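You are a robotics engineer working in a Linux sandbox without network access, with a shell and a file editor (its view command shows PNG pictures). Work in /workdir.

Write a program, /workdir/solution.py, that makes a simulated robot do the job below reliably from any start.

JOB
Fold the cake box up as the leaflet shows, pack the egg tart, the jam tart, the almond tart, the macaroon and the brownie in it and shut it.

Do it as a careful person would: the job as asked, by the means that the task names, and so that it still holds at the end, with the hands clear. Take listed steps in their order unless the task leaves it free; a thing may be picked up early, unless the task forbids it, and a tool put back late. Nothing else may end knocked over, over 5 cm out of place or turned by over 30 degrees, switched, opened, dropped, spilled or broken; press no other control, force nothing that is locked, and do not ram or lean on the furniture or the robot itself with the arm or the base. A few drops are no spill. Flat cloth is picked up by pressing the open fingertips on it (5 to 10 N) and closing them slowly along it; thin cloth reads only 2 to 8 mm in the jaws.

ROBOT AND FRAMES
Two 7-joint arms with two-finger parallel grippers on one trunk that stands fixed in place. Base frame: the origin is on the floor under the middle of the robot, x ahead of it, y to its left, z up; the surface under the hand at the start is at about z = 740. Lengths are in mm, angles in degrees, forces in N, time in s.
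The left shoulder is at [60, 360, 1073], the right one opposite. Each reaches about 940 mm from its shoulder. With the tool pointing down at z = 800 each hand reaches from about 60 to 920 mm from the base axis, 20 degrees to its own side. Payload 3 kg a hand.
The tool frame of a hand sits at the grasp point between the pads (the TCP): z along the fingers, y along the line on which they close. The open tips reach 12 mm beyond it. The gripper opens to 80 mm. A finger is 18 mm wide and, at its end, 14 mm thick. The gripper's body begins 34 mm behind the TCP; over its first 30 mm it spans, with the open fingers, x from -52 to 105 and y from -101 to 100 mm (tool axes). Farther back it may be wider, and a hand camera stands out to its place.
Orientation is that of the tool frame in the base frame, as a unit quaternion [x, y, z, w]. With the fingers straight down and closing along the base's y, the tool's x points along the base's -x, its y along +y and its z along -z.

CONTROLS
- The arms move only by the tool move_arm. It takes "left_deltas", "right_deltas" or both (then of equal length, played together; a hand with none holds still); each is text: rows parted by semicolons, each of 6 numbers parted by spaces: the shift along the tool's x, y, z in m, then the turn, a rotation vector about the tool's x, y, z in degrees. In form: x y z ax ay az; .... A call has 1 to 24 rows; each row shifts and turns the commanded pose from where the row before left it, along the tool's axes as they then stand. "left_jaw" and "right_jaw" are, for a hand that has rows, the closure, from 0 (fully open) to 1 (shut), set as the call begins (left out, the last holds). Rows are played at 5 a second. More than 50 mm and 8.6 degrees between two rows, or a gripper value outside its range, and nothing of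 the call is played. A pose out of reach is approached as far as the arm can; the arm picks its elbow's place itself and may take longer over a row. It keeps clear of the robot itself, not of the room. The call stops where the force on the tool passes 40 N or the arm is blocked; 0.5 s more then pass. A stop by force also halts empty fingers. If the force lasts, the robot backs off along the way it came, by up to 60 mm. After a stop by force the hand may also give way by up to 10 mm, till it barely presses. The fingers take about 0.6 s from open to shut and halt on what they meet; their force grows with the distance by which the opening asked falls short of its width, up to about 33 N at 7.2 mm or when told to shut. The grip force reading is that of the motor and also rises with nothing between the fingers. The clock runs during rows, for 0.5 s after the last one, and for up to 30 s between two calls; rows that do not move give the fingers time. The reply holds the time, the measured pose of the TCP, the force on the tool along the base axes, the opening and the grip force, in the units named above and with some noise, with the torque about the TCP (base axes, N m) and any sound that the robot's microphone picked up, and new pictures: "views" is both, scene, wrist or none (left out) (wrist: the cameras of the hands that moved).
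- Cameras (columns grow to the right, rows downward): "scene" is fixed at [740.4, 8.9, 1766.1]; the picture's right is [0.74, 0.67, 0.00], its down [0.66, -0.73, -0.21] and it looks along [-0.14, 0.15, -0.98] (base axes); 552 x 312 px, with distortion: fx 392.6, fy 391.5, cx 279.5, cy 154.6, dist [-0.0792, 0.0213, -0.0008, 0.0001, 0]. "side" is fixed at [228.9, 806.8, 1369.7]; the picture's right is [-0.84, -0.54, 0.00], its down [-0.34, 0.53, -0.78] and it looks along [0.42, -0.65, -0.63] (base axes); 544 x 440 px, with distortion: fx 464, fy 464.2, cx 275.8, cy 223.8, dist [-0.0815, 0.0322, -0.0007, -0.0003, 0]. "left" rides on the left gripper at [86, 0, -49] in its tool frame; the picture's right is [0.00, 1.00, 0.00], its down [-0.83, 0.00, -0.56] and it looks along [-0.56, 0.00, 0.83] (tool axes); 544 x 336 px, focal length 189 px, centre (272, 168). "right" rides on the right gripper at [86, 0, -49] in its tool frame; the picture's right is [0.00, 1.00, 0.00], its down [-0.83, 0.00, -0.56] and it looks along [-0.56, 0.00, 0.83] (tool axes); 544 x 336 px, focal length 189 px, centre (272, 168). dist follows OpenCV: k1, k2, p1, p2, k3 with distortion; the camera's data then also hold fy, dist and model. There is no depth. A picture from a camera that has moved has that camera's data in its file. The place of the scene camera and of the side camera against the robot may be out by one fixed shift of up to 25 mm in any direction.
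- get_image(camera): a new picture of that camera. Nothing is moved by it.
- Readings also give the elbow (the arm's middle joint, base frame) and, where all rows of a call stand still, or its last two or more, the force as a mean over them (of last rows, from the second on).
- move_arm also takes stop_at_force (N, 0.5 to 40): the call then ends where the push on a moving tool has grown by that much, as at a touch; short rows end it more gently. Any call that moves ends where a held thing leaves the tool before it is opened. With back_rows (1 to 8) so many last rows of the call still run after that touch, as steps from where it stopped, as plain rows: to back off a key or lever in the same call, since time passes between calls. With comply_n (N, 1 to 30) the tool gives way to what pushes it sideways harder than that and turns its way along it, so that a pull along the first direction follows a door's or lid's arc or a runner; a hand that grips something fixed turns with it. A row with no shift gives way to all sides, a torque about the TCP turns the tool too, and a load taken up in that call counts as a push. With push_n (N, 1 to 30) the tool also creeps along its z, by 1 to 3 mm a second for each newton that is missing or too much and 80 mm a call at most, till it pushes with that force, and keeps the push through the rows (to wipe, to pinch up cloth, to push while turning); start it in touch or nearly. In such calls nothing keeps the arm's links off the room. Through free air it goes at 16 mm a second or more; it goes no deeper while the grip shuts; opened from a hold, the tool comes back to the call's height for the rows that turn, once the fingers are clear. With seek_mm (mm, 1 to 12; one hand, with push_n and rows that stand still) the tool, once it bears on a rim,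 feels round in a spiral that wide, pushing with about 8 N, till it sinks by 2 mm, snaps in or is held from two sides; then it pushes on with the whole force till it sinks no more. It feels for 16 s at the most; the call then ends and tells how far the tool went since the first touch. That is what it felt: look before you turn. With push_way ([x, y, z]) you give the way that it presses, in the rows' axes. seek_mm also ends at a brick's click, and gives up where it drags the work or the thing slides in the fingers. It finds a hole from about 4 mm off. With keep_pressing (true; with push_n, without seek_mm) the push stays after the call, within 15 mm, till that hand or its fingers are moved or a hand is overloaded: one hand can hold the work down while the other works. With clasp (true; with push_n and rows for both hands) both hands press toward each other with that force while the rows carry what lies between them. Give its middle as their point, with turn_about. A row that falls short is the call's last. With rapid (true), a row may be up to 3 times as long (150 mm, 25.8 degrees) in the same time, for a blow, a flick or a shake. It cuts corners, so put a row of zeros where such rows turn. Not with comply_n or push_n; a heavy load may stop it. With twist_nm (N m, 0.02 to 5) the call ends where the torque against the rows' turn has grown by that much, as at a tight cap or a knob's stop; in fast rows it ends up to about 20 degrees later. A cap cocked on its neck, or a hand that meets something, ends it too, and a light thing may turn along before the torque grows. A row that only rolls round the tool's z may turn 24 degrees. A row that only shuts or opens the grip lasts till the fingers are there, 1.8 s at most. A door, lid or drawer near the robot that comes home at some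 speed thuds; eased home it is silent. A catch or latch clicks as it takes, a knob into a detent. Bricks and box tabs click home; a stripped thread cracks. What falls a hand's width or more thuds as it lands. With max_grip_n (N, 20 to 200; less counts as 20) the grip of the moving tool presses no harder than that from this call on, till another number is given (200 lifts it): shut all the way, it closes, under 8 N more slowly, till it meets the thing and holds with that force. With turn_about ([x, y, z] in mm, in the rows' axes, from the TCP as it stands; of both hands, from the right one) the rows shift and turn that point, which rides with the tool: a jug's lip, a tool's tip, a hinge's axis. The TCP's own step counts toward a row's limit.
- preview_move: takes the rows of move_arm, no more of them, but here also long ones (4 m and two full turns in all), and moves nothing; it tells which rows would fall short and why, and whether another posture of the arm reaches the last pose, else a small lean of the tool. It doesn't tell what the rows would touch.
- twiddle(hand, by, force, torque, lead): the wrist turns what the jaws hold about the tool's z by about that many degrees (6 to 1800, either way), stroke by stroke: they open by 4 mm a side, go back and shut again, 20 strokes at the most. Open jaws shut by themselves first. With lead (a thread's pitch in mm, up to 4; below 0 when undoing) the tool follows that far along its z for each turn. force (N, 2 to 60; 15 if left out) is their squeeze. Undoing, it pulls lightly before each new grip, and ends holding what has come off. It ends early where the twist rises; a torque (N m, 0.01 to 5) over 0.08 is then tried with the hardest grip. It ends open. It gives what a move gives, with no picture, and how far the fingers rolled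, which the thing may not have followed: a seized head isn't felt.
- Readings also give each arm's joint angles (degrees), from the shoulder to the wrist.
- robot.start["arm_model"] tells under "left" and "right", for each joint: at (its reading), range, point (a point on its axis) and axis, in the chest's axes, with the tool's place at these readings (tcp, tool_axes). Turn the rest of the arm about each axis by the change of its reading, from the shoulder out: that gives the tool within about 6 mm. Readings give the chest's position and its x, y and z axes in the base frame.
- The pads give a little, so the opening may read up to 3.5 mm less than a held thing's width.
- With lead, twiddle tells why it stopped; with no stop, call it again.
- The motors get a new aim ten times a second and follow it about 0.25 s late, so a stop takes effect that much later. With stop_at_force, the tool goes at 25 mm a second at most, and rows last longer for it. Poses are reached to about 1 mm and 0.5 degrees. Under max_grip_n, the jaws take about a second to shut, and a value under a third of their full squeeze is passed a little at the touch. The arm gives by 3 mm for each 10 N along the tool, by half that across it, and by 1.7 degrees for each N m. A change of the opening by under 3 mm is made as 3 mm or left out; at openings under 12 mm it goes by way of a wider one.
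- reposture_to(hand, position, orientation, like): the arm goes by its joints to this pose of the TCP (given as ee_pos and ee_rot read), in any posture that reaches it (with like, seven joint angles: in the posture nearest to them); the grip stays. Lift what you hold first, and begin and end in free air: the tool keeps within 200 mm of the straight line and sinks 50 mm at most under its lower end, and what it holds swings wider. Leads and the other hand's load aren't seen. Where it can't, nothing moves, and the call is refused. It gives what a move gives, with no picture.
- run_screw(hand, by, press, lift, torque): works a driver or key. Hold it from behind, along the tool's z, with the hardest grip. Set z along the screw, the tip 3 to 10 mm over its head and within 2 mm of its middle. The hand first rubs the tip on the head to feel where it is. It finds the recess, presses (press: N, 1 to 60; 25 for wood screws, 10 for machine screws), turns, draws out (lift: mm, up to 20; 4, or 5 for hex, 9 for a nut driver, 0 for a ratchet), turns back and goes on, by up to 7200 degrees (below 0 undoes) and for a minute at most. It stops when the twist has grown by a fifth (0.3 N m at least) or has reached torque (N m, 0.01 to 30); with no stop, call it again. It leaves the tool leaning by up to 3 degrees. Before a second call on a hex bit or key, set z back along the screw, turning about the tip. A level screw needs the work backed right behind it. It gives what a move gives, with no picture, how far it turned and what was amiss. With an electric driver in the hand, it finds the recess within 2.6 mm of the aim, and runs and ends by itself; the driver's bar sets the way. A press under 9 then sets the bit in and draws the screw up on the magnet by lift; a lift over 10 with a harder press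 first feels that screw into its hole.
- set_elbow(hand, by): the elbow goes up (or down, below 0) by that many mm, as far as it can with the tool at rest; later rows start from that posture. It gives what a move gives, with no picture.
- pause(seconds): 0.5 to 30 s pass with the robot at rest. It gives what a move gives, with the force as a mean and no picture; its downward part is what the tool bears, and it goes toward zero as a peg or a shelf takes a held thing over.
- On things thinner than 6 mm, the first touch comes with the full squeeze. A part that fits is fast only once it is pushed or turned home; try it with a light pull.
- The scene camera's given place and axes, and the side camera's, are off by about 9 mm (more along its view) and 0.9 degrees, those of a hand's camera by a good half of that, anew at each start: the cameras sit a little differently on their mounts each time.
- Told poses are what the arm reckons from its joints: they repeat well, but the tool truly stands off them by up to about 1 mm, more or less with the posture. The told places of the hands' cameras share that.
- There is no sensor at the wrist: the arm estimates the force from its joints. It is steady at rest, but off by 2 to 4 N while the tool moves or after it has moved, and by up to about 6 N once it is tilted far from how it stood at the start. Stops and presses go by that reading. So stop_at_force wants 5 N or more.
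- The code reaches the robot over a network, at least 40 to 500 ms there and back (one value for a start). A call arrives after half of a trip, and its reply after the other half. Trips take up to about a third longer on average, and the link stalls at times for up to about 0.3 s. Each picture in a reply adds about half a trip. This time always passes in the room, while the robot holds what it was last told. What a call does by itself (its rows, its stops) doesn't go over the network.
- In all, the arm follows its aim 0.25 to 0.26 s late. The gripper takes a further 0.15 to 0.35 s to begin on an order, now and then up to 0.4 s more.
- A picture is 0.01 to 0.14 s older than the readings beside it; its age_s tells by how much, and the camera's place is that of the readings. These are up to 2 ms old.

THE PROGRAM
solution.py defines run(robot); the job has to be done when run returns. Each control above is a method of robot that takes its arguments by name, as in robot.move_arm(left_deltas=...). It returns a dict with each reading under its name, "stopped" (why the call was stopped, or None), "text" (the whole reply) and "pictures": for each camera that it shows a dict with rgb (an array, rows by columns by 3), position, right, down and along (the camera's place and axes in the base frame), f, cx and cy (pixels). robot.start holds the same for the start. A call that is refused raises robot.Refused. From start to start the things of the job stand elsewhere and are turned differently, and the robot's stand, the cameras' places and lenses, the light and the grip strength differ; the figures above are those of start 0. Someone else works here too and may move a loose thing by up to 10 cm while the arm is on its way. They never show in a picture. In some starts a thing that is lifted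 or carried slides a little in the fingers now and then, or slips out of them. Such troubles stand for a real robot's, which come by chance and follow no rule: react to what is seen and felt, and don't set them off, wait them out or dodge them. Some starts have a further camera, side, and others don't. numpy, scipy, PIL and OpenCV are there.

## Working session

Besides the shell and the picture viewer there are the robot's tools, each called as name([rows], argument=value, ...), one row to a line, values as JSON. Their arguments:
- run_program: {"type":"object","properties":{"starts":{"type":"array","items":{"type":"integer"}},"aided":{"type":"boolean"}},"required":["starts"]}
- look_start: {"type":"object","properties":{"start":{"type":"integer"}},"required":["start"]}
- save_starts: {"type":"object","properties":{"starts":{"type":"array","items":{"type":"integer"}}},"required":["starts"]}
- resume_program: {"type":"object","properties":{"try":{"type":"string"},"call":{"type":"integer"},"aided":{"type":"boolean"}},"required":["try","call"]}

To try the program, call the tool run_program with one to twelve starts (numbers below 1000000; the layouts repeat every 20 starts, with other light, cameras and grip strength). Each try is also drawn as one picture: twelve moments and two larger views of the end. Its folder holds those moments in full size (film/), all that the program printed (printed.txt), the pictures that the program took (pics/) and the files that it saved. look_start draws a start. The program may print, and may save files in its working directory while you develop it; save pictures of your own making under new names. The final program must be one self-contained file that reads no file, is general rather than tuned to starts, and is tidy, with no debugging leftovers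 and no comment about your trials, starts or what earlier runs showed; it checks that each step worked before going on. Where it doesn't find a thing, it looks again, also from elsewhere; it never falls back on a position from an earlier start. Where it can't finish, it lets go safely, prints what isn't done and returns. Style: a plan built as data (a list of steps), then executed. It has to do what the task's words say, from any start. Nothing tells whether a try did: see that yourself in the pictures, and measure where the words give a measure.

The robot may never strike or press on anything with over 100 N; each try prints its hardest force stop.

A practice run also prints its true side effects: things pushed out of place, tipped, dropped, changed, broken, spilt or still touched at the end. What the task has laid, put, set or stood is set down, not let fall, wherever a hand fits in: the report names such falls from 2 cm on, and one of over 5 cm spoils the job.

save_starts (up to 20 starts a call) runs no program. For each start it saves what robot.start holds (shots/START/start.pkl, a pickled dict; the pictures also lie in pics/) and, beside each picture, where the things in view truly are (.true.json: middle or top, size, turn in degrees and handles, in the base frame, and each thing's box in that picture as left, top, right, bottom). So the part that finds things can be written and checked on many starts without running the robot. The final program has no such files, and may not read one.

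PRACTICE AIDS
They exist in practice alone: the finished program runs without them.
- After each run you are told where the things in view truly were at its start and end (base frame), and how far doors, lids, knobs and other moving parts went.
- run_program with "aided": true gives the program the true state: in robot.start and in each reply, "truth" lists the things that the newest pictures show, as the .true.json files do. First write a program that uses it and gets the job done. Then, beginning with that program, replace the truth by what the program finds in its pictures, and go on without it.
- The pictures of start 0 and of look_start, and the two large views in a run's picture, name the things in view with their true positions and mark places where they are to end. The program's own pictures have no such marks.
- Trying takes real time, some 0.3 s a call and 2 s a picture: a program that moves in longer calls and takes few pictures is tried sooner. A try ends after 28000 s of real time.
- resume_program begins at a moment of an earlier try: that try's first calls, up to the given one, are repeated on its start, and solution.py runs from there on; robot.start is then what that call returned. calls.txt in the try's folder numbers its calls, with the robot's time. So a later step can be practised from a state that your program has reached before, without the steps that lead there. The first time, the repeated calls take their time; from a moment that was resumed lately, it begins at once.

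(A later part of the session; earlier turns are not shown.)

run_program(starts=[110,111,112,113,114,115,116,117,118,119], aided=false)

```text
start 110: the program ran to its end; ended at 981 s after 566 calls; force stops 0; side effects: sweet macaroon was dropped, not set down; macaroon was let fall 5 cm into its place; picture: runs/078_start110/film.png
truly, at the start (base frame, mm): cake box middle [660.0, 58.0, 741.0], turned 0.0 degrees; egg tart middle [615.0, -188.0, 761.0], turned -90.0 degrees; cake box inside top [660.0, 60.0, 743.0], turned 0.0 degrees; jam tart middle [615.0, -272.0, 761.0], turned -86.0 degrees; almond tart middle [700.0, -188.0, 761.0], turned -82.0 degrees; macaroon middle [700.0, -272.0, 762.0], turned -78.0 degrees; brownie middle [785.0, -230.0, 761.0], turned -74.0 degrees; cake box left side middle [550.0, 59.0, 741.0], turned to 0.0 degrees (shut 90.0, open 0.0); cake box left back ear middle [551.0, 175.0, 741.0], turned to 0.0 degrees (shut 90.0, open 0.0); cake box back wall middle [661.0, 174.0, 741.0], turned to -0.0 degrees (shut 90.0, open 0.0); cake box left front ear middle [549.0, -58.0, 741.0], turned to -0.0 degrees (shut 90.0, open 0.0); cake box left lid wing middle [561.0, 289.0, 741.0], turned to 0.0 degrees (shut 90.0, open 0.0); cake box front wall middle [659.0, -57.0, 741.0], turned to -0.0 degrees (shut 90.0, open 0.0); cake box lid middle [662.0, 285.0, 741.0], turned to 0.0 degrees (shut 90.0, open 0.0); cake box right side middle [771.0, 58.0, 741.0], turned to 0.0 degrees (shut 90.0, open 0.0); cake box right back ear middle [772.0, 173.0, 741.0], turned to 0.0 degrees (shut 90.0, open 0.0)
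truly, at the end (base frame, mm): cake box middle [597.0, 111.0, 741.0], turned 1.0 degrees; egg tart middle [553.0, 119.0, 754.0], turned -78.0 degrees; cake box inside top [597.0, 113.0, 743.0], turned 1.0 degrees; jam tart middle [638.0, 121.0, 754.0], turned -77.0 degrees; almond tart middle [595.0, 166.0, 754.0], turned -78.0 degrees; macaroon middle [566.0, 64.0, 755.0], turned -76.0 degrees; brownie middle [785.0, -230.0, 761.0], turned -74.0 degrees; cake box left lid wing middle [510.0, 339.0, 762.0], turned to 90.7 degrees (shut 90.0, open 0.0); cake box lid middle [592.0, 337.0, 743.0], turned to -1.8 degrees (shut 90.0, open 0.0); cake box right lid wing middle [674.0, 343.0, 762.0], turned to 90.0 degrees (shut 90.0, open 0.0); cake box lid flap middle [590.0, 432.0, 760.0], turned to 63.9 degrees (shut 90.0, open 0.0); cake box wall top middle [599.0, 23.0, 790.0], turned to 81.5 degrees (shut 90.0, open 0.0); cake box front wall middle [600.0, 19.0, 766.0], turned to 89.5 degrees (shut 90.0, open 0.0); cake box inner wall middle [599.0, 27.0, 767.0], turned to 97.5 degrees (shut 90.0, open 0.0); cake box back wall middle [595.0, 227.0, 742.0], turned to 1.8 degrees (shut 90.0, open 0.0); cake box right front ear middle [657.0, 24.0, 766.0], turned to 89.6 degrees (shut 90.0, open 0.0)
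truly, parts that move: cake box left side turns from 90 (shut) to 0 (open) degrees: 0 at the start, 0 to 144.1 on the way, 90 at the end; cake box left back ear turns from 90 (shut) to 0 (open) degrees: 0 at the start, -12.7 to 171.8 on the way, 89.8 at the end; cake box back wall turns from 90 (shut) to 0 (open) degrees: -0 at the start, -1.7 to 82.8 on the way, 1.8 at the end; cake box left front ear turns from 90 (shut) to 0 (open) degrees: -0 at the start, -12.6 to 160.6 on the way, 89.6 at the end; cake box left lid wing turns from 90 (shut) to 0 (open) degrees: 0 at the start, 0 to 160.9 on the way, 90.7 at the end; cake box front wall turns from 90 (shut) to 0 (open) degrees: -0 at the start, -0 to 90.9 on the way, 89.5 at the end; cake box lid turns from 90 (shut) to 0 (open) degrees: 0 at the start, -4.7 to 13.9 on the way, -1.8 at the end; cake box right side turns from 90 (shut) to 0 (open) degrees: 0 at the start, 0 to 142.7 on the way, 88.8 at the end
Could not pack the jam tart: the jam tart is not in the fingers
Could not pack the macaroon: the macaroon is not in the fingers
Could not pack the macaroon: the macaroon is not to be seen
Could not pack the macaroon: the macaroon is not to be seen
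Could not pack the macaroon: the macaroon is not to be seen
FAILED at step 21 call 566

start 111: the program ran to its end; ended at 1083 s after 603 calls; force stops 0; side effects: none; picture: runs/078_start111/film.png
truly, at the start (base frame, mm): cake box middle [726.0, 272.0, 741.0], turned -3.0 degrees; egg tart middle [615.0, 12.0, 761.0], turned -90.0 degrees; cake box inside top [726.0, 274.0, 743.0], turned -3.0 degrees; jam tart middle [615.0, -72.0, 761.0], turned -86.0 degrees; almond tart middle [700.0, 12.0, 761.0], turned -82.0 degrees; macaroon middle [700.0, -72.0, 762.0], turned -78.0 degrees; brownie middle [785.0, -30.0, 761.0], turned -74.0 degrees; cake box left side middle [615.0, 279.0, 741.0], turned to 0.0 degrees (shut 90.0, open 0.0); cake box left back ear middle [622.0, 394.0, 741.0], turned to 0.0 degrees (shut 90.0, open 0.0); cake box left front ear middle [609.0, 161.0, 741.0], turned to -0.0 degrees (shut 90.0, open 0.0); cake box back wall middle [732.0, 388.0, 741.0], turned to -0.0 degrees (shut 90.0, open 0.0); brown pastry board middle [700.0, -30.0, 745.0], turned -90.0 degrees; cake box front wall middle [719.0, 157.0, 741.0], turned to -0.0 degrees (shut 90.0, open 0.0); cake box left lid wing middle [638.0, 507.0, 741.0], turned to 0.0 degrees (shut 90.0, open 0.0); cake box wall top middle [717.0, 129.0, 741.0], turned to -0.0 degrees (shut 90.0, open 0.0); cake box inner wall middle [716.0, 103.0, 741.0], turned to 0.0 degrees (shut 90.0, open 0.0)
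truly, at the end (base frame, mm): cake box middle [594.0, 174.0, 741.0], turned -3.0 degrees; egg tart middle [555.0, 183.0, 754.0], turned -83.0 degrees; cake box inside top [595.0, 176.0, 743.0], turned -3.0 degrees; jam tart middle [639.0, 180.0, 754.0], turned -86.0 degrees; almond tart middle [599.0, 225.0, 754.0], turned -85.0 degrees; macaroon middle [561.0, 128.0, 755.0], turned -81.0 degrees; brownie middle [626.0, 125.0, 754.0], turned -93.0 degrees; cake box back wall middle [599.0, 266.0, 766.0], turned to 88.5 degrees (shut 90.0, open 0.0); cake box left back ear middle [539.0, 265.0, 766.0], turned to 89.5 degrees (shut 90.0, open 0.0); cake box right back ear middle [658.0, 259.0, 766.0], turned to 90.9 degrees (shut 90.0, open 0.0); brown pastry board middle [700.0, -30.0, 745.0], turned -90.0 degrees; cake box lid middle [595.0, 180.0, 786.0], turned to 93.6 degrees (shut 90.0, open 0.0); cake box wall top middle [590.0, 85.0, 790.0], turned to 83.5 degrees (shut 90.0, open 0.0); cake box front wall middle [590.0, 82.0, 766.0], turned to 89.4 degrees (shut 90.0, open 0.0); cake box inner wall middle [591.0, 89.0, 767.0], turned to 95.6 degrees (shut 90.0, open 0.0); cake box left front ear middle [533.0, 88.0, 766.0], turned to 89.6 degrees (shut 90.0, open 0.0)
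truly, parts that move: cake box left side turns from 90 (shut) to 0 (open) degrees: 0 at the start, 0 to 144.3 on the way, 89.7 at the end; cake box left back ear turns from 90 (shut) to 0 (open) degrees: 0 at the start, -13.1 to 169.7 on the way, 89.5 at the end; cake box left front ear turns from 90 (shut) to 0 (open) degrees: -0 at the start, -13 to 159.2 on the way, 89.6 at the end; cake box back wall turns from 90 (shut) to 0 (open) degrees: -0 at the start, -1.8 to 90.5 on the way, 88.5 at the end; cake box front wall turns from 90 (shut) to 0 (open) degrees: -0 at the start, -0 to 91.2 on the way, 89.4 at the end; cake box left lid wing turns from 90 (shut) to 0 (open) degrees: 0 at the start, 0 to 162.5 on the way, 92.1 at the end; cake box wall top turns from 90 (shut) to 0 (open) degrees: -0 at the start, -0 to 97.6 on the way, 83.5 at the end; cake box inner wall turns from 90 (shut) to 0 (open) degrees: 0 at the start, 0 to 109.2 on the way, 95.6 at the end
Could not fold up the back wall: the wall is not in the fingers
done, calls 603

start 112: the program ran to its end; ended at 1086 s after 579 calls; force stops 0; side effects: none; picture: runs/078_start112/film.png
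truly, at the start (base frame, mm): cake box middle [612.0, 265.0, 741.0], turned 15.0 degrees; egg tart middle [584.0, -98.0, 761.0], turned 92.0 degrees; cake box inside top [611.0, 267.0, 743.0], turned 15.0 degrees; jam tart middle [581.0, -14.0, 761.0], turned 96.0 degrees; almond tart middle [500.0, -102.0, 761.0], turned 100.0 degrees; macaroon middle [496.0, -18.0, 762.0], turned 104.0 degrees; brownie middle [413.0, -63.0, 761.0], turned 108.0 degrees; cake box left side middle [505.0, 237.0, 741.0], turned to 0.0 degrees (shut 90.0, open 0.0); cake box left back ear middle [475.0, 348.0, 741.0], turned to 0.0 degrees (shut 90.0, open 0.0); cake box left front ear middle [535.0, 123.0, 741.0], turned to -0.0 degrees (shut 90.0, open 0.0); cake box back wall middle [582.0, 377.0, 741.0], turned to -0.0 degrees (shut 90.0, open 0.0); cake box front wall middle [641.0, 153.0, 741.0], turned to -0.0 degrees (shut 90.0, open 0.0); cake box wall top middle [649.0, 127.0, 741.0], turned to -0.0 degrees (shut 90.0, open 0.0); cake box inner wall middle [655.0, 101.0, 741.0], turned to 0.0 degrees (shut 90.0, open 0.0); cake box left lid wing middle [455.0, 461.0, 741.0], turned to 0.0 degrees (shut 90.0, open 0.0); cake box right side middle [719.0, 294.0, 741.0], turned to 0.0 degrees (shut 90.0, open 0.0)
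truly, at the end (base frame, mm): cake box middle [511.0, 154.0, 741.0], turned 0.0 degrees; egg tart middle [469.0, 163.0, 754.0], turned 103.0 degrees; cake box inside top [511.0, 156.0, 743.0], turned 0.0 degrees; jam tart middle [554.0, 163.0, 754.0], turned 99.0 degrees; almond tart middle [511.0, 206.0, 754.0], turned 101.0 degrees; macaroon middle [478.0, 108.0, 755.0], turned 104.0 degrees; brownie middle [544.0, 106.0, 754.0], turned 90.0 degrees; brown pastry board middle [498.0, -60.0, 745.0], turned 92.0 degrees; cake box back wall middle [511.0, 246.0, 766.0], turned to 88.3 degrees (shut 90.0, open 0.0); cake box right back ear middle [570.0, 242.0, 766.0], turned to 90.5 degrees (shut 90.0, open 0.0); cake box left back ear middle [451.0, 243.0, 765.0], turned to 89.5 degrees (shut 90.0, open 0.0); blue saucer middle [670.0, -250.0, 758.0], turned -90.0 degrees; cake box lid middle [511.0, 160.0, 786.0], turned to 93.9 degrees (shut 90.0, open 0.0); cake box wall top middle [510.0, 65.0, 790.0], turned to 81.8 degrees (shut 90.0, open 0.0); cake box front wall middle [510.0, 62.0, 766.0], turned to 89.5 degrees (shut 90.0, open 0.0); cake box inner wall middle [510.0, 69.0, 767.0], turned to 97.2 degrees (shut 90.0, open 0.0)
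truly, parts that move: cake box left side turns from 90 (shut) to 0 (open) degrees: 0 at the start, 0 to 145.4 on the way, 89.9 at the end; cake box left back ear turns from 90 (shut) to 0 (open) degrees: 0 at the start, -15.5 to 171.4 on the way, 89.5 at the end; cake box left front ear turns from 90 (shut) to 0 (open) degrees: -0 at the start, -15.4 to 160.5 on the way, 89.6 at the end; cake box back wall turns from 90 (shut) to 0 (open) degrees: -0 at the start, -1.8 to 90.6 on the way, 88.3 at the end; cake box front wall turns from 90 (shut) to 0 (open) degrees: -0 at the start, -0 to 90.9 on the way, 89.5 at the end; cake box wall top turns from 90 (shut) to 0 (open) degrees: -0 at the start, -0 to 97.8 on the way, 81.8 at the end; cake box inner wall turns from 90 (shut) to 0 (open) degrees: 0 at the start, 0 to 107.7 on the way, 97.2 at the end; cake box left lid wing turns from 90 (shut) to 0 (open) degrees: 0 at the start, 0 to 162 on the way, 91.5 at the end
done, calls 579

start 113: the program ran to its end; ended at 1115 s after 562 calls; force stops 0; side effects: none; picture: runs/078_start113/film.png
truly, at the start (base frame, mm): cake box middle [622.0, 159.0, 741.0], turned 3.0 degrees; egg tart middle [467.0, -76.0, 761.0], turned -93.0 degrees; cake box inside top [622.0, 161.0, 743.0], turned 3.0 degrees; jam tart middle [463.0, -160.0, 761.0], turned -89.0 degrees; almond tart middle [552.0, -81.0, 761.0], turned -85.0 degrees; macaroon middle [548.0, -165.0, 762.0], turned -81.0 degrees; brownie middle [635.0, -128.0, 761.0], turned -77.0 degrees; blue saucer middle [670.0, -350.0, 758.0], turned -90.0 degrees; red napkin middle [518.0, -527.0, 768.0], its own corners [[497.0, -497.0, 741.0], [516.0, -651.0, 741.0], [614.0, -463.0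, 767.0], [532.0, -378.0, 749.0]], 21% lying open; brown pastry board middle [550.0, -123.0, 745.0], turned -93.0 degrees; white serving board middle [765.0, -350.0, 745.0], turned -90.0 degrees; cake box left side middle [512.0, 154.0, 741.0], turned to 0.0 degrees (shut 90.0, open 0.0); glass holder middle [790.0, -347.0, 775.0], turned -90.0 degrees; cake box left back ear middle [506.0, 269.0, 741.0], turned to 0.0 degrees (shut 90.0, open 0.0); cake box back wall middle [617.0, 275.0, 741.0], turned to -0.0 degrees (shut 90.0, open 0.0); cake box left front ear middle [518.0, 37.0, 741.0], turned to -0.0 degrees (shut 90.0, open 0.0)
truly, at the end (base frame, mm): cake box middle [508.0, 110.0, 741.0], turned 1.0 degrees; egg tart middle [465.0, 118.0, 754.0], turned -73.0 degrees; cake box inside top [508.0, 111.0, 743.0], turned 1.0 degrees; jam tart middle [551.0, 118.0, 754.0], turned -85.0 degrees; almond tart middle [508.0, 163.0, 754.0], turned -84.0 degrees; macaroon middle [475.0, 62.0, 755.0], turned -81.0 degrees; brownie middle [541.0, 61.0, 754.0], turned -89.0 degrees; brown pastry board middle [550.0, -123.0, 745.0], turned -93.0 degrees; cake box back wall middle [507.0, 202.0, 766.0], turned to 87.7 degrees (shut 90.0, open 0.0); cake box left back ear middle [447.0, 198.0, 766.0], turned to 89.5 degrees (shut 90.0, open 0.0); cake box right back ear middle [567.0, 198.0, 766.0], turned to 89.8 degrees (shut 90.0, open 0.0); cake box lid middle [508.0, 116.0, 787.0], turned to 93.8 degrees (shut 90.0, open 0.0); blue saucer middle [670.0, -350.0, 758.0], turned -90.0 degrees; cake box wall top middle [508.0, 21.0, 790.0], turned to 81.9 degrees (shut 90.0, open 0.0); cake box front wall middle [508.0, 18.0, 766.0], turned to 89.5 degrees (shut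 90.0, open 0.0); cake box inner wall middle [508.0, 25.0, 767.0], turned to 97.1 degrees (shut 90.0, open 0.0)
truly, parts that move: cake box left side turns from 90 (shut) to 0 (open) degrees: 0 at the start, 0 to 143.2 on the way, 89.9 at the end; cake box left back ear turns from 90 (shut) to 0 (open) degrees: 0 at the start, -11.4 to 172 on the way, 89.5 at the end; cake box back wall turns from 90 (shut) to 0 (open) degrees: -0 at the start, -1.8 to 90.6 on the way, 87.7 at the end; cake box left front ear turns from 90 (shut) to 0 (open) degrees: -0 at the start, -11.3 to 157.7 on the way, 89.6 at the end; cake box inner wall turns from 90 (shut) to 0 (open) degrees: 0 at the start, 0 to 107.8 on the way, 97.1 at the end; cake box wall top turns from 90 (shut) to 0 (open) degrees: -0 at the start, -0 to 97.9 on the way, 81.9 at the end; cake box front wall turns from 90 (shut) to 0 (open) degrees: -0 at the start, -0 to 91 on the way, 89.5 at the end; cake box right front ear turns from 90 (shut) to 0 (open) degrees: -0 at the start, -9.5 to 156.5 on the way, 89.6 at the end
done, calls 562

start 114: the program ran to its end; ended at 1015 s after 577 calls; force stops 0; side effects: none; picture: runs/078_start114/film.png
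truly, at the start (base frame, mm): cake box middle [598.0, 71.0, 741.0], turned 8.0 degrees; egg tart middle [775.0, -253.0, 761.0], turned 97.0 degrees; cake box inside top [598.0, 73.0, 743.0], turned 8.0 degrees; jam tart middle [765.0, -170.0, 761.0], turned 101.0 degrees; almond tart middle [690.0, -263.0, 761.0], turned 105.0 degrees; macaroon middle [680.0, -180.0, 762.0], turned 109.0 degrees; brownie middle [601.0, -231.0, 761.0], turned 113.0 degrees; cake box back wall middle [582.0, 186.0, 741.0], turned to -0.0 degrees (shut 90.0, open 0.0); cake box right back ear middle [692.0, 200.0, 741.0], turned to 0.0 degrees (shut 90.0, open 0.0); brown pastry board middle [685.0, -221.0, 745.0], turned 97.0 degrees; cake box right side middle [708.0, 86.0, 741.0], turned to 0.0 degrees (shut 90.0, open 0.0); cake box left back ear middle [473.0, 170.0, 741.0], turned to 0.0 degrees (shut 90.0, open 0.0); cake box left side middle [489.0, 56.0, 741.0], turned to 0.0 degrees (shut 90.0, open 0.0); cake box left front ear middle [505.0, -61.0, 741.0], turned to -0.0 degrees (shut 90.0, open 0.0); cake box lid middle [567.0, 295.0, 741.0], turned to 0.0 degrees (shut 90.0, open 0.0); cake box inner wall middle [622.0, -98.0, 741.0], turned to 0.0 degrees (shut 90.0, open 0.0)
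truly, at the end (base frame, mm): cake box middle [563.0, 106.0, 741.0], turned -1.0 degrees; egg tart middle [522.0, 114.0, 754.0], turned 104.0 degrees; cake box inside top [563.0, 108.0, 743.0], turned -1.0 degrees; jam tart middle [604.0, 112.0, 754.0], turned 103.0 degrees; almond tart middle [565.0, 160.0, 754.0], turned 104.0 degrees; macaroon middle [530.0, 60.0, 755.0], turned 108.0 degrees; brownie middle [596.0, 59.0, 754.0], turned 89.0 degrees; cake box back wall middle [564.0, 198.0, 766.0], turned to 88.1 degrees (shut 90.0, open 0.0); brown pastry board middle [685.0, -221.0, 745.0], turned 97.0 degrees; cake box right back ear middle [624.0, 193.0, 766.0], turned to 90.6 degrees (shut 90.0, open 0.0); cake box left back ear middle [505.0, 195.0, 766.0], turned to 89.5 degrees (shut 90.0, open 0.0); cake box lid middle [563.0, 112.0, 787.0], turned to 93.3 degrees (shut 90.0, open 0.0); cake box wall top middle [561.0, 17.0, 790.0], turned to 81.6 degrees (shut 90.0, open 0.0); cake box front wall middle [561.0, 14.0, 766.0], turned to 89.5 degrees (shut 90.0, open 0.0); cake box inner wall middle [561.0, 21.0, 767.0], turned to 97.4 degrees (shut 90.0, open 0.0); cake box right lid wing middle [645.0, 108.0, 768.0], turned to 88.6 degrees (shut 90.0, open 0.0)
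truly, parts that move: cake box back wall turns from 90 (shut) to 0 (open) degrees: -0 at the start, -0.2 to 90.6 on the way, 88.1 at the end; cake box right back ear turns from 90 (shut) to 0 (open) degrees: 0 at the start, -10 to 168.3 on the way, 90.6 at the end; cake box right side turns from 90 (shut) to 0 (open) degrees: 0 at the start, 0 to 142.5 on the way, 89.4 at the end; cake box left back ear turns from 90 (shut) to 0 (open) degrees: 0 at the start, -15 to 169.4 on the way, 89.5 at the end; cake box left side turns from 90 (shut) to 0 (open) degrees: 0 at the start, 0 to 144.9 on the way, 89.7 at the end; cake box left front ear turns from 90 (shut) to 0 (open) degrees: -0 at the start, -14.8 to 158.4 on the way, 89.6 at the end; cake box lid turns from 90 (shut) to 0 (open) degrees: 0 at the start, -5 to 93.3 on the way, 93.3 at the end; cake box inner wall turns from 90 (shut) to 0 (open) degrees: 0 at the start, 0 to 107.2 on the way, 97.4 at the end
done, calls 577

start 115: the program ran to its end; ended at 1031 s after 561 calls; force stops 0; side effects: none; picture: runs/078_start115/film.png
truly, at the start (base frame, mm): cake box middle [637.0, 223.0, 741.0], turned -2.0 degrees; egg tart middle [548.0, -30.0, 761.0], turned -91.0 degrees; cake box inside top [637.0, 224.0, 743.0], turned -2.0 degrees; jam tart middle [547.0, -114.0, 761.0], turned -87.0 degrees; almond tart middle [633.0, -32.0, 761.0], turned -83.0 degrees; macaroon middle [632.0, -116.0, 762.0], turned -79.0 degrees; brownie middle [718.0, -75.0, 761.0], turned -75.0 degrees; cake box left side middle [527.0, 227.0, 741.0], turned to 0.0 degrees (shut 90.0, open 0.0); brown pastry board middle [633.0, -74.0, 745.0], turned -91.0 degrees; cake box back wall middle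 [642.0, 338.0, 741.0], turned to -0.0 degrees (shut 90.0, open 0.0); cake box front wall middle [632.0, 107.0, 741.0], turned to -0.0 degrees (shut 90.0, open 0.0); cake box left back ear middle [532.0, 343.0, 741.0], turned to 0.0 degrees (shut 90.0, open 0.0); cake box left front ear middle [522.0, 110.0, 741.0], turned to -0.0 degrees (shut 90.0, open 0.0); cake box right side middle [748.0, 218.0, 741.0], turned to 0.0 degrees (shut 90.0, open 0.0); cake box wall top middle [631.0, 80.0, 741.0], turned to -0.0 degrees (shut 90.0, open 0.0); blue saucer middle [720.0, -300.0, 758.0], turned -90.0 degrees
truly, at the end (base frame, mm): cake box middle [559.0, 138.0, 741.0], turned 1.0 degrees; egg tart middle [517.0, 146.0, 754.0], turned -170.0 degrees; cake box inside top [559.0, 140.0, 743.0], turned 1.0 degrees; jam tart middle [602.0, 147.0, 754.0], turned -83.0 degrees; almond tart middle [559.0, 193.0, 754.0], turned -82.0 degrees; macaroon middle [527.0, 93.0, 755.0], turned -79.0 degrees; cake box back wall middle [558.0, 230.0, 766.0], turned to 88.1 degrees (shut 90.0, open 0.0); cake box left back ear middle [498.0, 226.0, 766.0], turned to 89.5 degrees (shut 90.0, open 0.0); cake box right back ear middle [618.0, 227.0, 766.0], turned to 90.4 degrees (shut 90.0, open 0.0); brown pastry board middle [633.0, -74.0, 745.0], turned -91.0 degrees; blue saucer middle [720.0, -300.0, 758.0], turned -90.0 degrees; cake box lid middle [559.0, 145.0, 787.0], turned to 93.9 degrees (shut 90.0, open 0.0); cake box wall top middle [560.0, 49.0, 790.0], turned to 82.1 degrees (shut 90.0, open 0.0); cake box front wall middle [560.0, 46.0, 766.0], turned to 89.5 degrees (shut 90.0, open 0.0); cake box inner wall middle [560.0, 53.0, 767.0], turned to 97.0 degrees (shut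 90.0, open 0.0); cake box left lid wing middle [477.0, 141.0, 768.0], turned to 91.7 degrees (shut 90.0, open 0.0)
truly, parts that move: cake box left side turns from 90 (shut) to 0 (open) degrees: 0 at the start, 0 to 143 on the way, 89.7 at the end; cake box back wall turns from 90 (shut) to 0 (open) degrees: -0 at the start, -1.8 to 90.6 on the way, 88.1 at the end; cake box front wall turns from 90 (shut) to 0 (open) degrees: -0 at the start, -0 to 90.8 on the way, 89.5 at the end; cake box left back ear turns from 90 (shut) to 0 (open) degrees: 0 at the start, -10.6 to 170.6 on the way, 89.5 at the end; cake box left front ear turns from 90 (shut) to 0 (open) degrees: -0 at the start, -10.5 to 159.5 on the way, 89.6 at the end; cake box right side turns from 90 (shut) to 0 (open) degrees: 0 at the start, 0 to 143.6 on the way, 89.5 at the end; cake box wall top turns from 90 (shut) to 0 (open) degrees: -0 at the start, -0 to 97.7 on the way, 82.1 at the end; cake box inner wall turns from 90 (shut) to 0 (open) degrees: 0 at the start, 0 to 108 on the way, 97 at the end
done, calls 561

start 116: the program ran to its end; ended at 1118 s after 559 calls; force stops 0; side effects: none; picture: runs/078_start116/film.png
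truly, at the start (base frame, mm): cake box middle [696.0, 121.0, 741.0], turned -14.0 degrees; egg tart middle [565.0, -138.0, 761.0], turned -90.0 degrees; cake box inside top [696.0, 123.0, 743.0], turned -14.0 degrees; jam tart middle [565.0, -222.0, 761.0], turned -86.0 degrees; almond tart middle [650.0, -138.0, 761.0], turned -82.0 degrees; macaroon middle [650.0, -222.0, 762.0], turned -78.0 degrees; brownie middle [735.0, -180.0, 761.0], turned -74.0 degrees; cake box left side middle [589.0, 148.0, 741.0], turned to 0.0 degrees (shut 90.0, open 0.0); cake box back wall middle [724.0, 234.0, 741.0], turned to -0.0 degrees (shut 90.0, open 0.0); cake box left back ear middle [617.0, 260.0, 741.0], turned to 0.0 degrees (shut 90.0, open 0.0); cake box right side middle [804.0, 95.0, 741.0], turned to 0.0 degrees (shut 90.0, open 0.0); cake box front wall middle [668.0, 9.0, 741.0], turned to -0.0 degrees (shut 90.0, open 0.0); cake box left front ear middle [561.0, 34.0, 741.0], turned to -0.0 degrees (shut 90.0, open 0.0); cake box right back ear middle [831.0, 206.0, 741.0], turned to 0.0 degrees (shut 90.0, open 0.0); cake box wall top middle [662.0, -18.0, 741.0], turned to -0.0 degrees (shut 90.0, open 0.0); brown pastry board middle [650.0, -180.0, 745.0], turned -90.0 degrees
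truly, at the end (base frame, mm): cake box middle [596.0, 105.0, 741.0], turned -1.0 degrees; egg tart middle [556.0, 116.0, 754.0], turned -142.0 degrees; cake box inside top [596.0, 107.0, 743.0], turned -1.0 degrees; jam tart middle [638.0, 113.0, 754.0], turned -84.0 degrees; almond tart middle [598.0, 160.0, 754.0], turned -82.0 degrees; macaroon middle [562.0, 58.0, 755.0], turned -79.0 degrees; brownie middle [629.0, 59.0, 754.0], turned -91.0 degrees; brown pastry board middle [650.0, -180.0, 745.0], turned -90.0 degrees; cake box back wall middle [597.0, 197.0, 766.0], turned to 88.2 degrees (shut 90.0, open 0.0); cake box left back ear middle [538.0, 194.0, 766.0], turned to 89.5 degrees (shut 90.0, open 0.0); cake box right back ear middle [657.0, 192.0, 766.0], turned to 90.0 degrees (shut 90.0, open 0.0); cake box lid middle [596.0, 111.0, 787.0], turned to 93.4 degrees (shut 90.0, open 0.0); cake box wall top middle [595.0, 16.0, 790.0], turned to 81.9 degrees (shut 90.0, open 0.0); cake box front wall middle [595.0, 13.0, 766.0], turned to 89.5 degrees (shut 90.0, open 0.0); cake box inner wall middle [595.0, 20.0, 767.0], turned to 97.2 degrees (shut 90.0, open 0.0); cake box left lid wing middle [515.0, 110.0, 768.0], turned to 92.5 degrees (shut 90.0, open 0.0)
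truly, parts that move: cake box left side turns from 90 (shut) to 0 (open) degrees: 0 at the start, 0 to 142.9 on the way, 89.8 at the end; cake box back wall turns from 90 (shut) to 0 (open) degrees: -0 at the start, -1.7 to 90.5 on the way, 88.2 at the end; cake box left back ear turns from 90 (shut) to 0 (open) degrees: 0 at the start, -10.8 to 169.4 on the way, 89.5 at the end; cake box right side turns from 90 (shut) to 0 (open) degrees: 0 at the start, 0 to 142.9 on the way, 89.4 at the end; cake box front wall turns from 90 (shut) to 0 (open) degrees: -0 at the start, -0 to 90.9 on the way, 89.5 at the end; cake box left front ear turns from 90 (shut) to 0 (open) degrees: -0 at the start, -10.7 to 159.9 on the way, 89.6 at the end; cake box right back ear turns from 90 (shut) to 0 (open) degrees: 0 at the start, -11 to 170.6 on the way, 90 at the end; cake box wall top turns from 90 (shut) to 0 (open) degrees: -0 at the start, -0 to 98.1 on the way, 81.9 at the end
done, calls 559

start 117: the program ran to its end; ended at 1056 s after 575 calls; force stops 0; side effects: none; picture: runs/078_start117/film.png
truly, at the start (base frame, mm): cake box middle [558.0, 112.0, 741.0], turned -12.0 degrees; egg tart middle [507.0, -133.0, 761.0], turned -93.0 degrees; cake box inside top [559.0, 114.0, 743.0], turned -12.0 degrees; jam tart middle [503.0, -217.0, 761.0], turned -89.0 degrees; almond tart middle [592.0, -137.0, 761.0], turned -85.0 degrees; macaroon middle [588.0, -221.0, 762.0], turned -81.0 degrees; brownie middle [675.0, -183.0, 761.0], turned -77.0 degrees; brown pastry board middle [590.0, -179.0, 745.0], turned -93.0 degrees; blue saucer middle [720.0, -400.0, 758.0], turned -90.0 degrees; cake box left side middle [450.0, 134.0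, 741.0], turned to 0.0 degrees (shut 90.0, open 0.0); cake box back wall middle [582.0, 226.0, 741.0], turned to -0.0 degrees (shut 90.0, open 0.0); cake box left back ear middle [473.0, 247.0, 741.0], turned to 0.0 degrees (shut 90.0, open 0.0); red napkin middle [568.0, -577.0, 768.0], its own corners [[547.0, -547.0, 741.0], [566.0, -701.0, 741.0], [664.0, -513.0, 767.0], [582.0, -428.0, 749.0]], 21% lying open; cake box front wall middle [535.0, -1.0, 741.0], turned to -0.0 degrees (shut 90.0, open 0.0); cake box right side middle [667.0, 90.0, 741.0], turned to 0.0 degrees (shut 90.0, open 0.0); cake box left front ear middle [427.0, 19.0, 741.0], turned to -0.0 degrees (shut 90.0, open 0.0)
truly, at the end (base frame, mm): cake box middle [557.0, 107.0, 741.0], turned 1.0 degrees; cake box inside top [557.0, 109.0, 743.0], turned 1.0 degrees; jam tart middle [601.0, 118.0, 754.0], turned -83.0 degrees; brownie middle [590.0, 62.0, 754.0], turned -89.0 degrees; brown pastry board middle [590.0, -179.0, 745.0], turned -93.0 degrees; cake box back wall middle [556.0, 200.0, 766.0], turned to 88.0 degrees (shut 90.0, open 0.0); cake box right back ear middle [616.0, 196.0, 766.0], turned to 90.3 degrees (shut 90.0, open 0.0); cake box left back ear middle [497.0, 195.0, 766.0], turned to 89.5 degrees (shut 90.0, open 0.0); cake box lid middle [557.0, 114.0, 786.0], turned to 94.2 degrees (shut 90.0, open 0.0); cake box wall top middle [559.0, 19.0, 790.0], turned to 82.1 degrees (shut 90.0, open 0.0); cake box front wall middle [559.0, 16.0, 766.0], turned to 89.5 degrees (shut 90.0, open 0.0); cake box inner wall middle [559.0, 23.0, 767.0], turned to 96.9 degrees (shut 90.0, open 0.0); cake box left front ear middle [501.0, 18.0, 766.0], turned to 89.6 degrees (shut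 90.0, open 0.0); cake box right lid wing middle [639.0, 113.0, 767.0], turned to 90.7 degrees (shut 90.0, open 0.0); blue saucer middle [720.0, -400.0, 758.0], turned -90.0 degrees; cake box left lid wing middle [476.0, 110.0, 767.0], turned to 91.4 degrees (shut 90.0, open 0.0)
truly, parts that move: cake box left side turns from 90 (shut) to 0 (open) degrees: 0 at the start, 0 to 145.2 on the way, 89.9 at the end; cake box back wall turns from 90 (shut) to 0 (open) degrees: -0 at the start, -1.8 to 90.6 on the way, 88 at the end; cake box left back ear turns from 90 (shut) to 0 (open) degrees: 0 at the start, -15.2 to 168.2 on the way, 89.5 at the end; cake box front wall turns from 90 (shut) to 0 (open) degrees: -0 at the start, -0 to 91.1 on the way, 89.5 at the end; cake box right side turns from 90 (shut) to 0 (open) degrees: 0 at the start, 0 to 142.3 on the way, 89.6 at the end; cake box left front ear turns from 90 (shut) to 0 (open) degrees: -0 at the start, -15.1 to 160.1 on the way, 89.6 at the end; cake box inner wall turns from 90 (shut) to 0 (open) degrees: 0 at the start, 0 to 107.3 on the way, 96.9 at the end; cake box wall top turns from 90 (shut) to 0 (open) degrees: -0 at the start, -0 to 97.9 on the way, 82.1 at the end
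done, calls 575

start 118: the program ran to its end; ended at 944 s after 545 calls; force stops 0; side effects: sweet jam was dropped, not set down; jam tart was let fall 6 cm into its place; picture: runs/078_start118/film.png
truly, at the start (base frame, mm): cake box middle [716.0, 162.0, 741.0], turned 7.0 degrees; egg tart middle [751.0, -206.0, 761.0], turned 94.0 degrees; cake box inside top [715.0, 163.0, 743.0], turned 7.0 degrees; jam tart middle [745.0, -123.0, 761.0], turned 98.0 degrees; almond tart middle [666.0, -213.0, 761.0], turned 102.0 degrees; macaroon middle [660.0, -129.0, 762.0], turned 106.0 degrees; brownie middle [578.0, -178.0, 761.0], turned 110.0 degrees; cake box left side middle [606.0, 149.0, 741.0], turned to 0.0 degrees (shut 90.0, open 0.0); red napkin middle [668.0, -527.0, 768.0], its own corners [[647.0, -497.0, 741.0], [666.0, -651.0, 741.0], [764.0, -463.0, 767.0], [682.0, -378.0, 749.0]], 21% lying open; cake box left front ear middle [619.0, 32.0, 741.0], turned to -0.0 degrees (shut 90.0, open 0.0); cake box left back ear middle [593.0, 263.0, 741.0], turned to 0.0 degrees (shut 90.0, open 0.0); brown pastry board middle [663.0, -171.0, 745.0], turned 94.0 degrees; cake box front wall middle [729.0, 47.0, 741.0], turned to -0.0 degrees (shut 90.0, open 0.0); blue saucer middle [820.0, -350.0, 758.0], turned -90.0 degrees; cake box wall top middle [732.0, 19.0, 741.0], turned to -0.0 degrees (shut 90.0, open 0.0); cake box back wall middle [702.0, 277.0, 741.0], turned to -0.0 degrees (shut 90.0, open 0.0)
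truly, at the end (base frame, mm): cake box middle [595.0, 107.0, 741.0], turned -1.0 degrees; egg tart middle [555.0, 115.0, 754.0], turned 103.0 degrees; cake box inside top [595.0, 109.0, 743.0], turned -1.0 degrees; jam tart middle [639.0, 115.0, 754.0], turned 122.0 degrees; almond tart middle [666.0, -213.0, 761.0], turned 102.0 degrees; macaroon middle [660.0, -129.0, 762.0], turned 106.0 degrees; brownie middle [578.0, -178.0, 761.0], turned 110.0 degrees; cake box right lid wing middle [678.0, 336.0, 761.0], turned to 97.6 degrees (shut 90.0, open 0.0); cake box lid middle [598.0, 334.0, 742.0], turned to -1.8 degrees (shut 90.0, open 0.0); cake box left lid wing middle [517.0, 338.0, 761.0], turned to 92.1 degrees (shut 90.0, open 0.0); cake box lid flap middle [600.0, 428.0, 760.0], turned to 65.8 degrees (shut 90.0, open 0.0); brown pastry board middle [663.0, -171.0, 745.0], turned 94.0 degrees; cake box wall top middle [593.0, 19.0, 790.0], turned to 81.9 degrees (shut 90.0, open 0.0); cake box front wall middle [593.0, 16.0, 766.0], turned to 89.5 degrees (shut 90.0, open 0.0); cake box inner wall middle [593.0, 23.0, 767.0], turned to 97.1 degrees (shut 90.0, open 0.0); cake box back wall middle [596.0, 223.0, 742.0], turned to 1.5 degrees (shut 90.0, open 0.0)
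truly, parts that move: cake box left side turns from 90 (shut) to 0 (open) degrees: 0 at the start, 0 to 144.4 on the way, 89.9 at the end; cake box left front ear turns from 90 (shut) to 0 (open) degrees: -0 at the start, -13.4 to 161.8 on the way, 89.6 at the end; cake box left back ear turns from 90 (shut) to 0 (open) degrees: 0 at the start, -13.5 to 169.6 on the way, 88.3 at the end; cake box front wall turns from 90 (shut) to 0 (open) degrees: -0 at the start, -0 to 91 on the way, 89.5 at the end; cake box wall top turns from 90 (shut) to 0 (open) degrees: -0 at the start, -0 to 97.7 on the way, 81.9 at the end; cake box back wall turns from 90 (shut) to 0 (open) degrees: -0 at the start, -1.8 to 81.8 on the way, 1.5 at the end; cake box inner wall turns from 90 (shut) to 0 (open) degrees: 0 at the start, 0 to 107.5 on the way, 97.1 at the end; cake box right front ear turns from 90 (shut) to 0 (open) degrees: -0 at the start, -9.4 to 156.3 on the way, 89.6 at the end
Could not pack the jam tart: the jam tart is not in the fingers
Could not pack the jam tart: the jam tart is not to be seen
Could not pack the jam tart: the jam tart is not to be seen
Could not pack the jam tart: the jam tart is not to be seen
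FAILED at step 19 call 545

start 119: the program ran to its end; ended at 1022 s after 572 calls; force stops 0; side effects: none; picture: runs/078_start119/film.png
truly, at the start (base frame, mm): cake box middle [644.0, 59.0, 741.0], turned 0.0 degrees; egg tart middle [523.0, -188.0, 761.0], turned -89.0 degrees; cake box inside top [644.0, 61.0, 743.0], turned 0.0 degrees; jam tart middle [525.0, -272.0, 761.0], turned -85.0 degrees; almond tart middle [608.0, -186.0, 761.0], turned -81.0 degrees; macaroon middle [610.0, -270.0, 762.0], turned -77.0 degrees; brownie middle [694.0, -227.0, 761.0], turned -73.0 degrees; cake box left side middle [533.0, 59.0, 741.0], turned to 0.0 degrees (shut 90.0, open 0.0); cake box left back ear middle [533.0, 174.0, 741.0], turned to 0.0 degrees (shut 90.0, open 0.0); cake box back wall middle [643.0, 175.0, 741.0], turned to -0.0 degrees (shut 90.0, open 0.0); cake box left front ear middle [533.0, -58.0, 741.0], turned to -0.0 degrees (shut 90.0, open 0.0); cake box front wall middle [644.0, -56.0, 741.0], turned to -0.0 degrees (shut 90.0, open 0.0); cake box left lid wing middle [542.0, 289.0, 741.0], turned to 0.0 degrees (shut 90.0, open 0.0); brown pastry board middle [609.0, -228.0, 745.0], turned -89.0 degrees; cake box wall top middle [644.0, -84.0, 741.0], turned to -0.0 degrees (shut 90.0, open 0.0); cake box lid middle [643.0, 286.0, 741.0], turned to 0.0 degrees (shut 90.0, open 0.0)
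truly, at the end (base frame, mm): cake box middle [564.0, 104.0, 741.0], turned -1.0 degrees; egg tart middle [523.0, 116.0, 754.0], turned -78.0 degrees; cake box inside top [564.0, 106.0, 743.0], turned -1.0 degrees; jam tart middle [608.0, 112.0, 754.0], turned -85.0 degrees; almond tart middle [567.0, 158.0, 754.0], turned -82.0 degrees; macaroon middle [531.0, 59.0, 755.0], turned -79.0 degrees; brownie middle [597.0, 56.0, 754.0], turned -92.0 degrees; brown pastry board middle [609.0, -228.0, 745.0], turned -89.0 degrees; cake box back wall middle [567.0, 197.0, 766.0], turned to 87.8 degrees (shut 90.0, open 0.0); cake box right back ear middle [626.0, 191.0, 766.0], turned to 89.9 degrees (shut 90.0, open 0.0); cake box left back ear middle [507.0, 194.0, 766.0], turned to 89.4 degrees (shut 90.0, open 0.0); cake box lid middle [565.0, 111.0, 787.0], turned to 93.7 degrees (shut 90.0, open 0.0); cake box wall top middle [562.0, 16.0, 790.0], turned to 82.7 degrees (shut 90.0, open 0.0); cake box front wall middle [562.0, 13.0, 766.0], turned to 89.4 degrees (shut 90.0, open 0.0); cake box inner wall middle [562.0, 20.0, 767.0], turned to 96.3 degrees (shut 90.0, open 0.0); cake box right lid wing middle [647.0, 106.0, 768.0], turned to 89.1 degrees (shut 90.0, open 0.0)
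truly, parts that move: cake box left side turns from 90 (shut) to 0 (open) degrees: 0 at the start, 0 to 144.8 on the way, 89.8 at the end; cake box left back ear turns from 90 (shut) to 0 (open) degrees: 0 at the start, -14.7 to 172 on the way, 89.4 at the end; cake box back wall turns from 90 (shut) to 0 (open) degrees: -0 at the start, -1.8 to 90.6 on the way, 87.8 at the end; cake box left front ear turns from 90 (shut) to 0 (open) degrees: -0 at the start, -14.6 to 159.3 on the way, 89.6 at the end; cake box front wall turns from 90 (shut) to 0 (open) degrees: -0 at the start, -0 to 90.8 on the way, 89.4 at the end; cake box left lid wing turns from 90 (shut) to 0 (open) degrees: 0 at the start, 0 to 160.1 on the way, 90.1 at the end; cake box wall top turns from 90 (shut) to 0 (open) degrees: -0 at the start, -0 to 97.6 on the way, 82.7 at the end; cake box lid turns from 90 (shut) to 0 (open) degrees: 0 at the start, -0.8 to 93.7 on the way, 93.7 at the end
done, calls 572
```

```bash
cd /workdir; ./sm 078; cat lg; ./lg 078_start110 19 200 | head -90
```

```text
== 078_start110: 644 lines, last STEP 21 call 513 t890 pack the macaroon
  s19 PRINT Could not pack the jam tart: the jam tart is not in the fingers
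  s21 PRINT Could not pack the macaroon: the macaroon is not in the fingers
  s21 PRINT Could not pack the macaroon: the macaroon is not to be seen
  s21 PRINT Could not pack the macaroon: the macaroon is not to be seen
  s21 PRINT Could not pack the macaroon: the macaroon is not to be seen
  s21 PRINT FAILED at step 21 call 566
== 078_start111: 680 lines, last STEP 23 call 562 t992 shut the lid
  s13 PRINT Could not fold up the back wall: the wall is not in the fingers
  s23 LID elevation 182.0 tru None None tiltNone 
  s23 PRINT done, calls 603
== 078_start112: 654 lines, last STEP 23 call 538 t992 shut the lid
  s23 LID elevation 182.0 tru None None tiltNone 
  s23 PRINT done, calls 579
== 078_start113: 636 lines, last STEP 23 call 521 t1018 shut the lid
  s23 LID elevation 182.0 tru None None tiltNone 
  s23 PRINT done, calls 562
== 078_start114: 653 lines, last STEP 23 call 536 t927 shut the lid
  s23 LID elevation 181.0 tru None None tiltNone 
  s23 PRINT done, calls 577
== 078_start115: 635 lines, last STEP 23 call 520 t939 shut the lid
  s23 LID elevation 182.0 tru None None tiltNone 
  s23 PRINT done, calls 561
== 078_start116: 632 lines, last STEP 23 call 518 t1019 shut the lid
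  s23 LID elevation 182.0 tru None None tiltNone 
  s23 PRINT done, calls 559
== 078_start117: 650 lines, last STEP 23 call 532 t960 shut the lid
  s10 252 l set_down:892<heave:885<raise_front:1256 STOP stopped in row 13 (left hand): the force on the tool changed by a
  s23 LID elevation 183.0 tru None None tiltNone 
  s23 PRINT done, calls 575
== 078_start118: 607 lines, last STEP 19 call 492 t853 pack the jam tart
  s19 PRINT Could not pack the jam tart: the jam tart is not in the fingers
  s19 PRINT Could not pack the jam tart: the jam tart is not to be seen
  s19 PRINT Could not pack the jam tart: the jam tart is not to be seen
  s19 PRINT Could not pack the jam tart: the jam tart is not to be seen
  s19 PRINT FAILED at step 19 call 545
== 078_start119: 647 lines, last STEP 23 call 531 t933 shut the lid
  s23 LID elevation 182.0 tru None None tiltNone 
  s23 PRINT done, calls 572
#!/bin/bash
# lg DIR [fromstep] : compact log
awk -v s="STEP ${2:-0} " 'index($0,s)==1{p=1} p||s=="STEP 0 "' /workdir/runs/$1/log.txt | sed 's/ q\[[^]]*\]//; s/travel:[0-9]*<//; s/  */ /g; s/\[ /[/g; s/SNAP  *[a-z]* //; s/ tilt0//' | cut -c1-${3:-150}
STEP 19 call 460 t817 pack the jam tart
 461 t820 r find_again:1437<pick:1469 n12 p[8.3 -384.3 131.8] F[0.1 0.4 -1.5] o58/0 
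 462 t820 pic right find_again:1438<pick:1469<pack:1494
SPOT jam tart [616.6 -273.9 750. -0. ] tru None None None
 463 t822 r pick:1472<pack:1494 n2 p[6.9 -386. 96.4] F[-0.4 -1.5 -0.2] o67/0 
 464 t823 r pick:1473<pack:1494 n1 p[6.9 -385.9 73.3] F[-0.8 -0.3 -1.3] o67/0 
 465 t823 pic right pick:1474<pack:1494
SPOT jam tart [616.3 -273.6 750. -0. ] tru None None None
 466 t824 r pick:1483<pack:1494 n5 p[6.5 -385.8 31.1] F[-0.9 -0.4 -0.3] o67/0 
 467 t826 r pick:1484<pack:1494 n4 p[6.5 -385.8 31. ] F[-0.8 -0.3 -0.3] o48/3 STOP stopped in row 2 (right hand): the held thing left the tool; the commanded pose 
 468 t827 r pick:1484<pack:1494 n4 p[6.3 -385.7 32. ] F[-0.5 -0.3 -0.5] o47/3 
 469 t827 pic right pick:1486<pack:1494
 470 t829 r pick:1487<pack:1494 n4 p[6. -385.6 55.9] F[-1.1 -2.2 -0.8] o49/0 
 471 t829 pic right check_held:1462<pick:1488<pack:1494
HELD jam tart 0.56 tru {} None
PRINT Could not pack the jam tart: the jam tart is not in the fingers
 472 t830 r release:943<let_go:914 n1 p[5.9 -385.7 55.9] F[-1. -2.2 -0.8] o69/0 
 473 t832 r release:944<let_go:914 n6 p[5.8 -385.6 126.1] F[-0.4 0.3 -0.8] o69/0 
 474 t835 r park:843<let_go:914 n11 p[-0.2 -235.3 190. ] F[-0.5 -0.5 1.4] o69/0 
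 475 t838 l picture:949<look:961 n14 p[-45. -20.3 165.1] F[-0.9 -0.7 -0.7] o73/0 
 476 t838 pic left picture:951<look:961<inspect_tray:1405
LOOK est [597.3, 111.7] 1.9 BW=3 FW=89 IW=98 LB=91 LF=90 LW=91 LS=90 LID=-3 FL=63 RB=89 RF=90 RW=91 RS=90 WT=82 agree 0.73 cpu 0.1
 477 t842 l park:843<inspect_tray:1406 n14 p[1.3 235.1 189.1] F[-0.3 -2.5 -0.1] o73/0 
 478 t845 r find_again:1437<pick:1469 n11 p[6.5 -385.2 132.8] F[-0.7 -0.3 -0.8] o69/0 
 479 t845 pic right find_again:1438<pick:1469<pack:1494
SPOT jam tart [615.8 -273.6 750. -0. ] tru None None None
 480 t846 r pick:1472<pack:1494 n2 p[5.4 -386.1 97.4] F[-1.2 -0.4 -1.8] o66/0 
 481 t847 r pick:1473<pack:1494 n1 p[5.6 -385.9 74.3] F[-0.1 0.5 -0.7] o66/0 
 482 t847 pic right pick:1474<pack:1494
SPOT jam tart [615. -273.6 750. -0. ] tru None None None
 483 t849 r pick:1483<pack:1494 n5 p[4.8 -385.5 31.8] F[0.8 -1.6 -1.2] o66/0 
 484 t850 r pick:1484<pack:1494 n4 p[4.8 -385.5 32.6] F[0.5 -2. -1.5] o49/1 STOP stopped in row 4 (right hand): the held thing left the tool; the commanded pose 
 485 t852 r pick:1484<pack:1494 n4 p[4.8 -385.5 32.6] F[0.5 -2.1 -1.3] o49/2 
 486 t852 pic right pick:1486<pack:1494
 487 t853 r pick:1487<pack:1494 n4 p[4.7 -386.1 55.8] F[0.3 -0.9 -1.6] o49/1 
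 488 t853 pic right check_held:1462<pick:1488<pack:1494
HELD jam tart 0.07 tru {} None
 489 t855 r pack:1495 n3 p[4.7 -385.9 83.6] F[-0.5 0. -2. ] o49/2 
 490 t859 r pack:1496 n20 p[40.6 7.2 83.9] F[-0.8 -0.8 -1.1] o49/1 
 491 t859 pic right check_held:1462<pack:1497
HELD jam tart 0.29 tru {} None
 492 t862 r pack:1498 n7 p[41.3 7.8 25.6] F[-0.8 -0.7 -0.3] o49/1 
 493 t863 r pack:1499 n2 p[41.2 7.8 25.5] F[-0.9 -0.7 0.1] o58/0 
 494 t864 r pack:1502 n5 p[40.9 7.8 115.2] F[0.5 -0.3 -1.2] o58/0 
 495 t864 pic right pack:1503
SPOT jam tart [640.3 120. 743. -0. ] tru None None None
STEP 20 call 495 t864 pack the almond tart
 496 t868 r find_again:1437<pick:1469 n10 p[93.3 -302.4 131.5] F[0.4 -1.6 -0.9] o58/0 
 497 t868 pic right find_again:1438<pick:1469<pack:1494
SPOT almond tart [701.8 -189.5 750. -0. ] tru None None None
 498 t872 r pick:1472<pack:1494 n10 p[94.1 -304.9 97. ] F[-1.1 -1.3 -0.4] o67/0 
 499 t873 r pick:1473<pack:1494 n1 p[93.6 -303.9 75.3] F[-0.1 -0.5 0.8] o67/0 
 500 t873 pic right pick:1474<pack:1494
SPOT almond tart [702. -189.3 750. -0. ] tru None None None
 501 t874 r pick:1483<pack:1494 n5 p[94.4 -304.5 32.3] F[-0.4 -1.3 -0.5] o67/0 
 502 t876 r pick:1484<pack:1494 n4 p[94.3 -304.5 32.1] F[-0.4 -1.3 -0.9] o47/3 STOP stopped in row 2 (right hand): the held thing left the tool; the commanded pose 
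 503 t878 r pick:1484<pack:1494 n4 p[94.2 -304.6 31.6] F[0.2 -2. 0.1] o50/1 
 504 t878 pic right pick:1486<pack:1494
 505 t880 r pick:1487<pack:1494 n4 p[94.4 -305.1 55.6] F[-0.1 -1.2 -1.2] o50/1 
 506 t880 pic right check_held:1462<pick:1488<pack:1494
HELD almond tart 0.06 tru {} None
 507 t881 r pack:1495 n3 p[94.6 -304.5 82.9] F[0.1 -1. -1.8] o50/2 
 508 t886 r pack:1496 n19 p[-0.8 52.3 82.5] F[-0.4 -0.4 -1. ] o50/1 
 509 t886 pic right check_held:1462<pack:1497
HELD almond tart 0.09 tru {} None
 510 t888 r pack:1498 n7 p[-0.5 52.6 24.8] F[0. -1.7 0.3] o50/2 
 511 t889 r pack:1499 n2 p[-0.6 52.5 24.7] F[0. -2.4 0.2] o58/0 
 512 t890 r pack:1502 n5 p[-0.5 52.2 115. ] F[1.2 -0.8 -0.4] o58/0 
 513 t890 pic right pack:1503
SPOT almond tart [596.2 166.3 743. 0. ] tru None None None
STEP 21 call 513 t890 pack the macaroon
 514 t894 r find_again:1437<pick:1469 n13 p[92.4 -388.3 131.7] F[-0.7 -0.1 0.4] o58/0 
 515 t894 pic right find_again:1438<pick:1469<pack:1494
SPOT macaroon [701.9 -273.6 750. -0. ] tru None None None
 516 t896 r pick:1472<pack:1494 n6 p[91.7 -389.1 96.8] F[-0.4 -1.3 -0.8] o58/0 
 517 t897 r pick:1473<pack:1494 n1 p[91.8 -388.7 73.7] F[0.2 -1. -1.1] o58/0 
 518 t897 pic right pick:1474<pack:1494
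SPOT macaroon [702.2 -272. 750. -0. ] tru None None None
 519 t899 r pick:1483<pack:1494 n5 p[91.9 -387.6 32.1] F[-0.8 -0.2 0.8] o58/0 
 520 t900 r pick:1484<pack:1494 n4 p[91.8 -387.6 31.9] F[-0.8 -0.4 0.6] o43/1 STOP stopped in row 4 (right hand): the held thing left the tool; the commanded pose 
 521 t902 r pick:1484<pack:1494 n4 p[91.8 -387.6 31.9] F[-0.7 -0.2 0.6] o43/1 
 522 t902 pic right pick:1486<pack:1494
 523 t903 r pick:1487<pack:1494 n4 p[91.5 -386.7 55.1] F[-0.6 -1.9 -1.9] o43/1 
 524 t903 pic right check_held:1462<pick:1488<pack:1494
HELD macaroon 0.02 tru {} None
 525 t905 r pack:1495 n3 p[92.1 -386.5 83.7] F[0.2 -0.4 -1.5] o43/1 
 526 t909 r pack:1496 n19 p[-32.6 -46.6 83.8] F[-0.2 -1.4 -1.3] o43/1 
 527 t909 pic right check_held:1462<pack:1497
HELD macaroon 0.47 tru {} None
PRINT Could not pack the macaroon: the macaroon is not in the fingers
```

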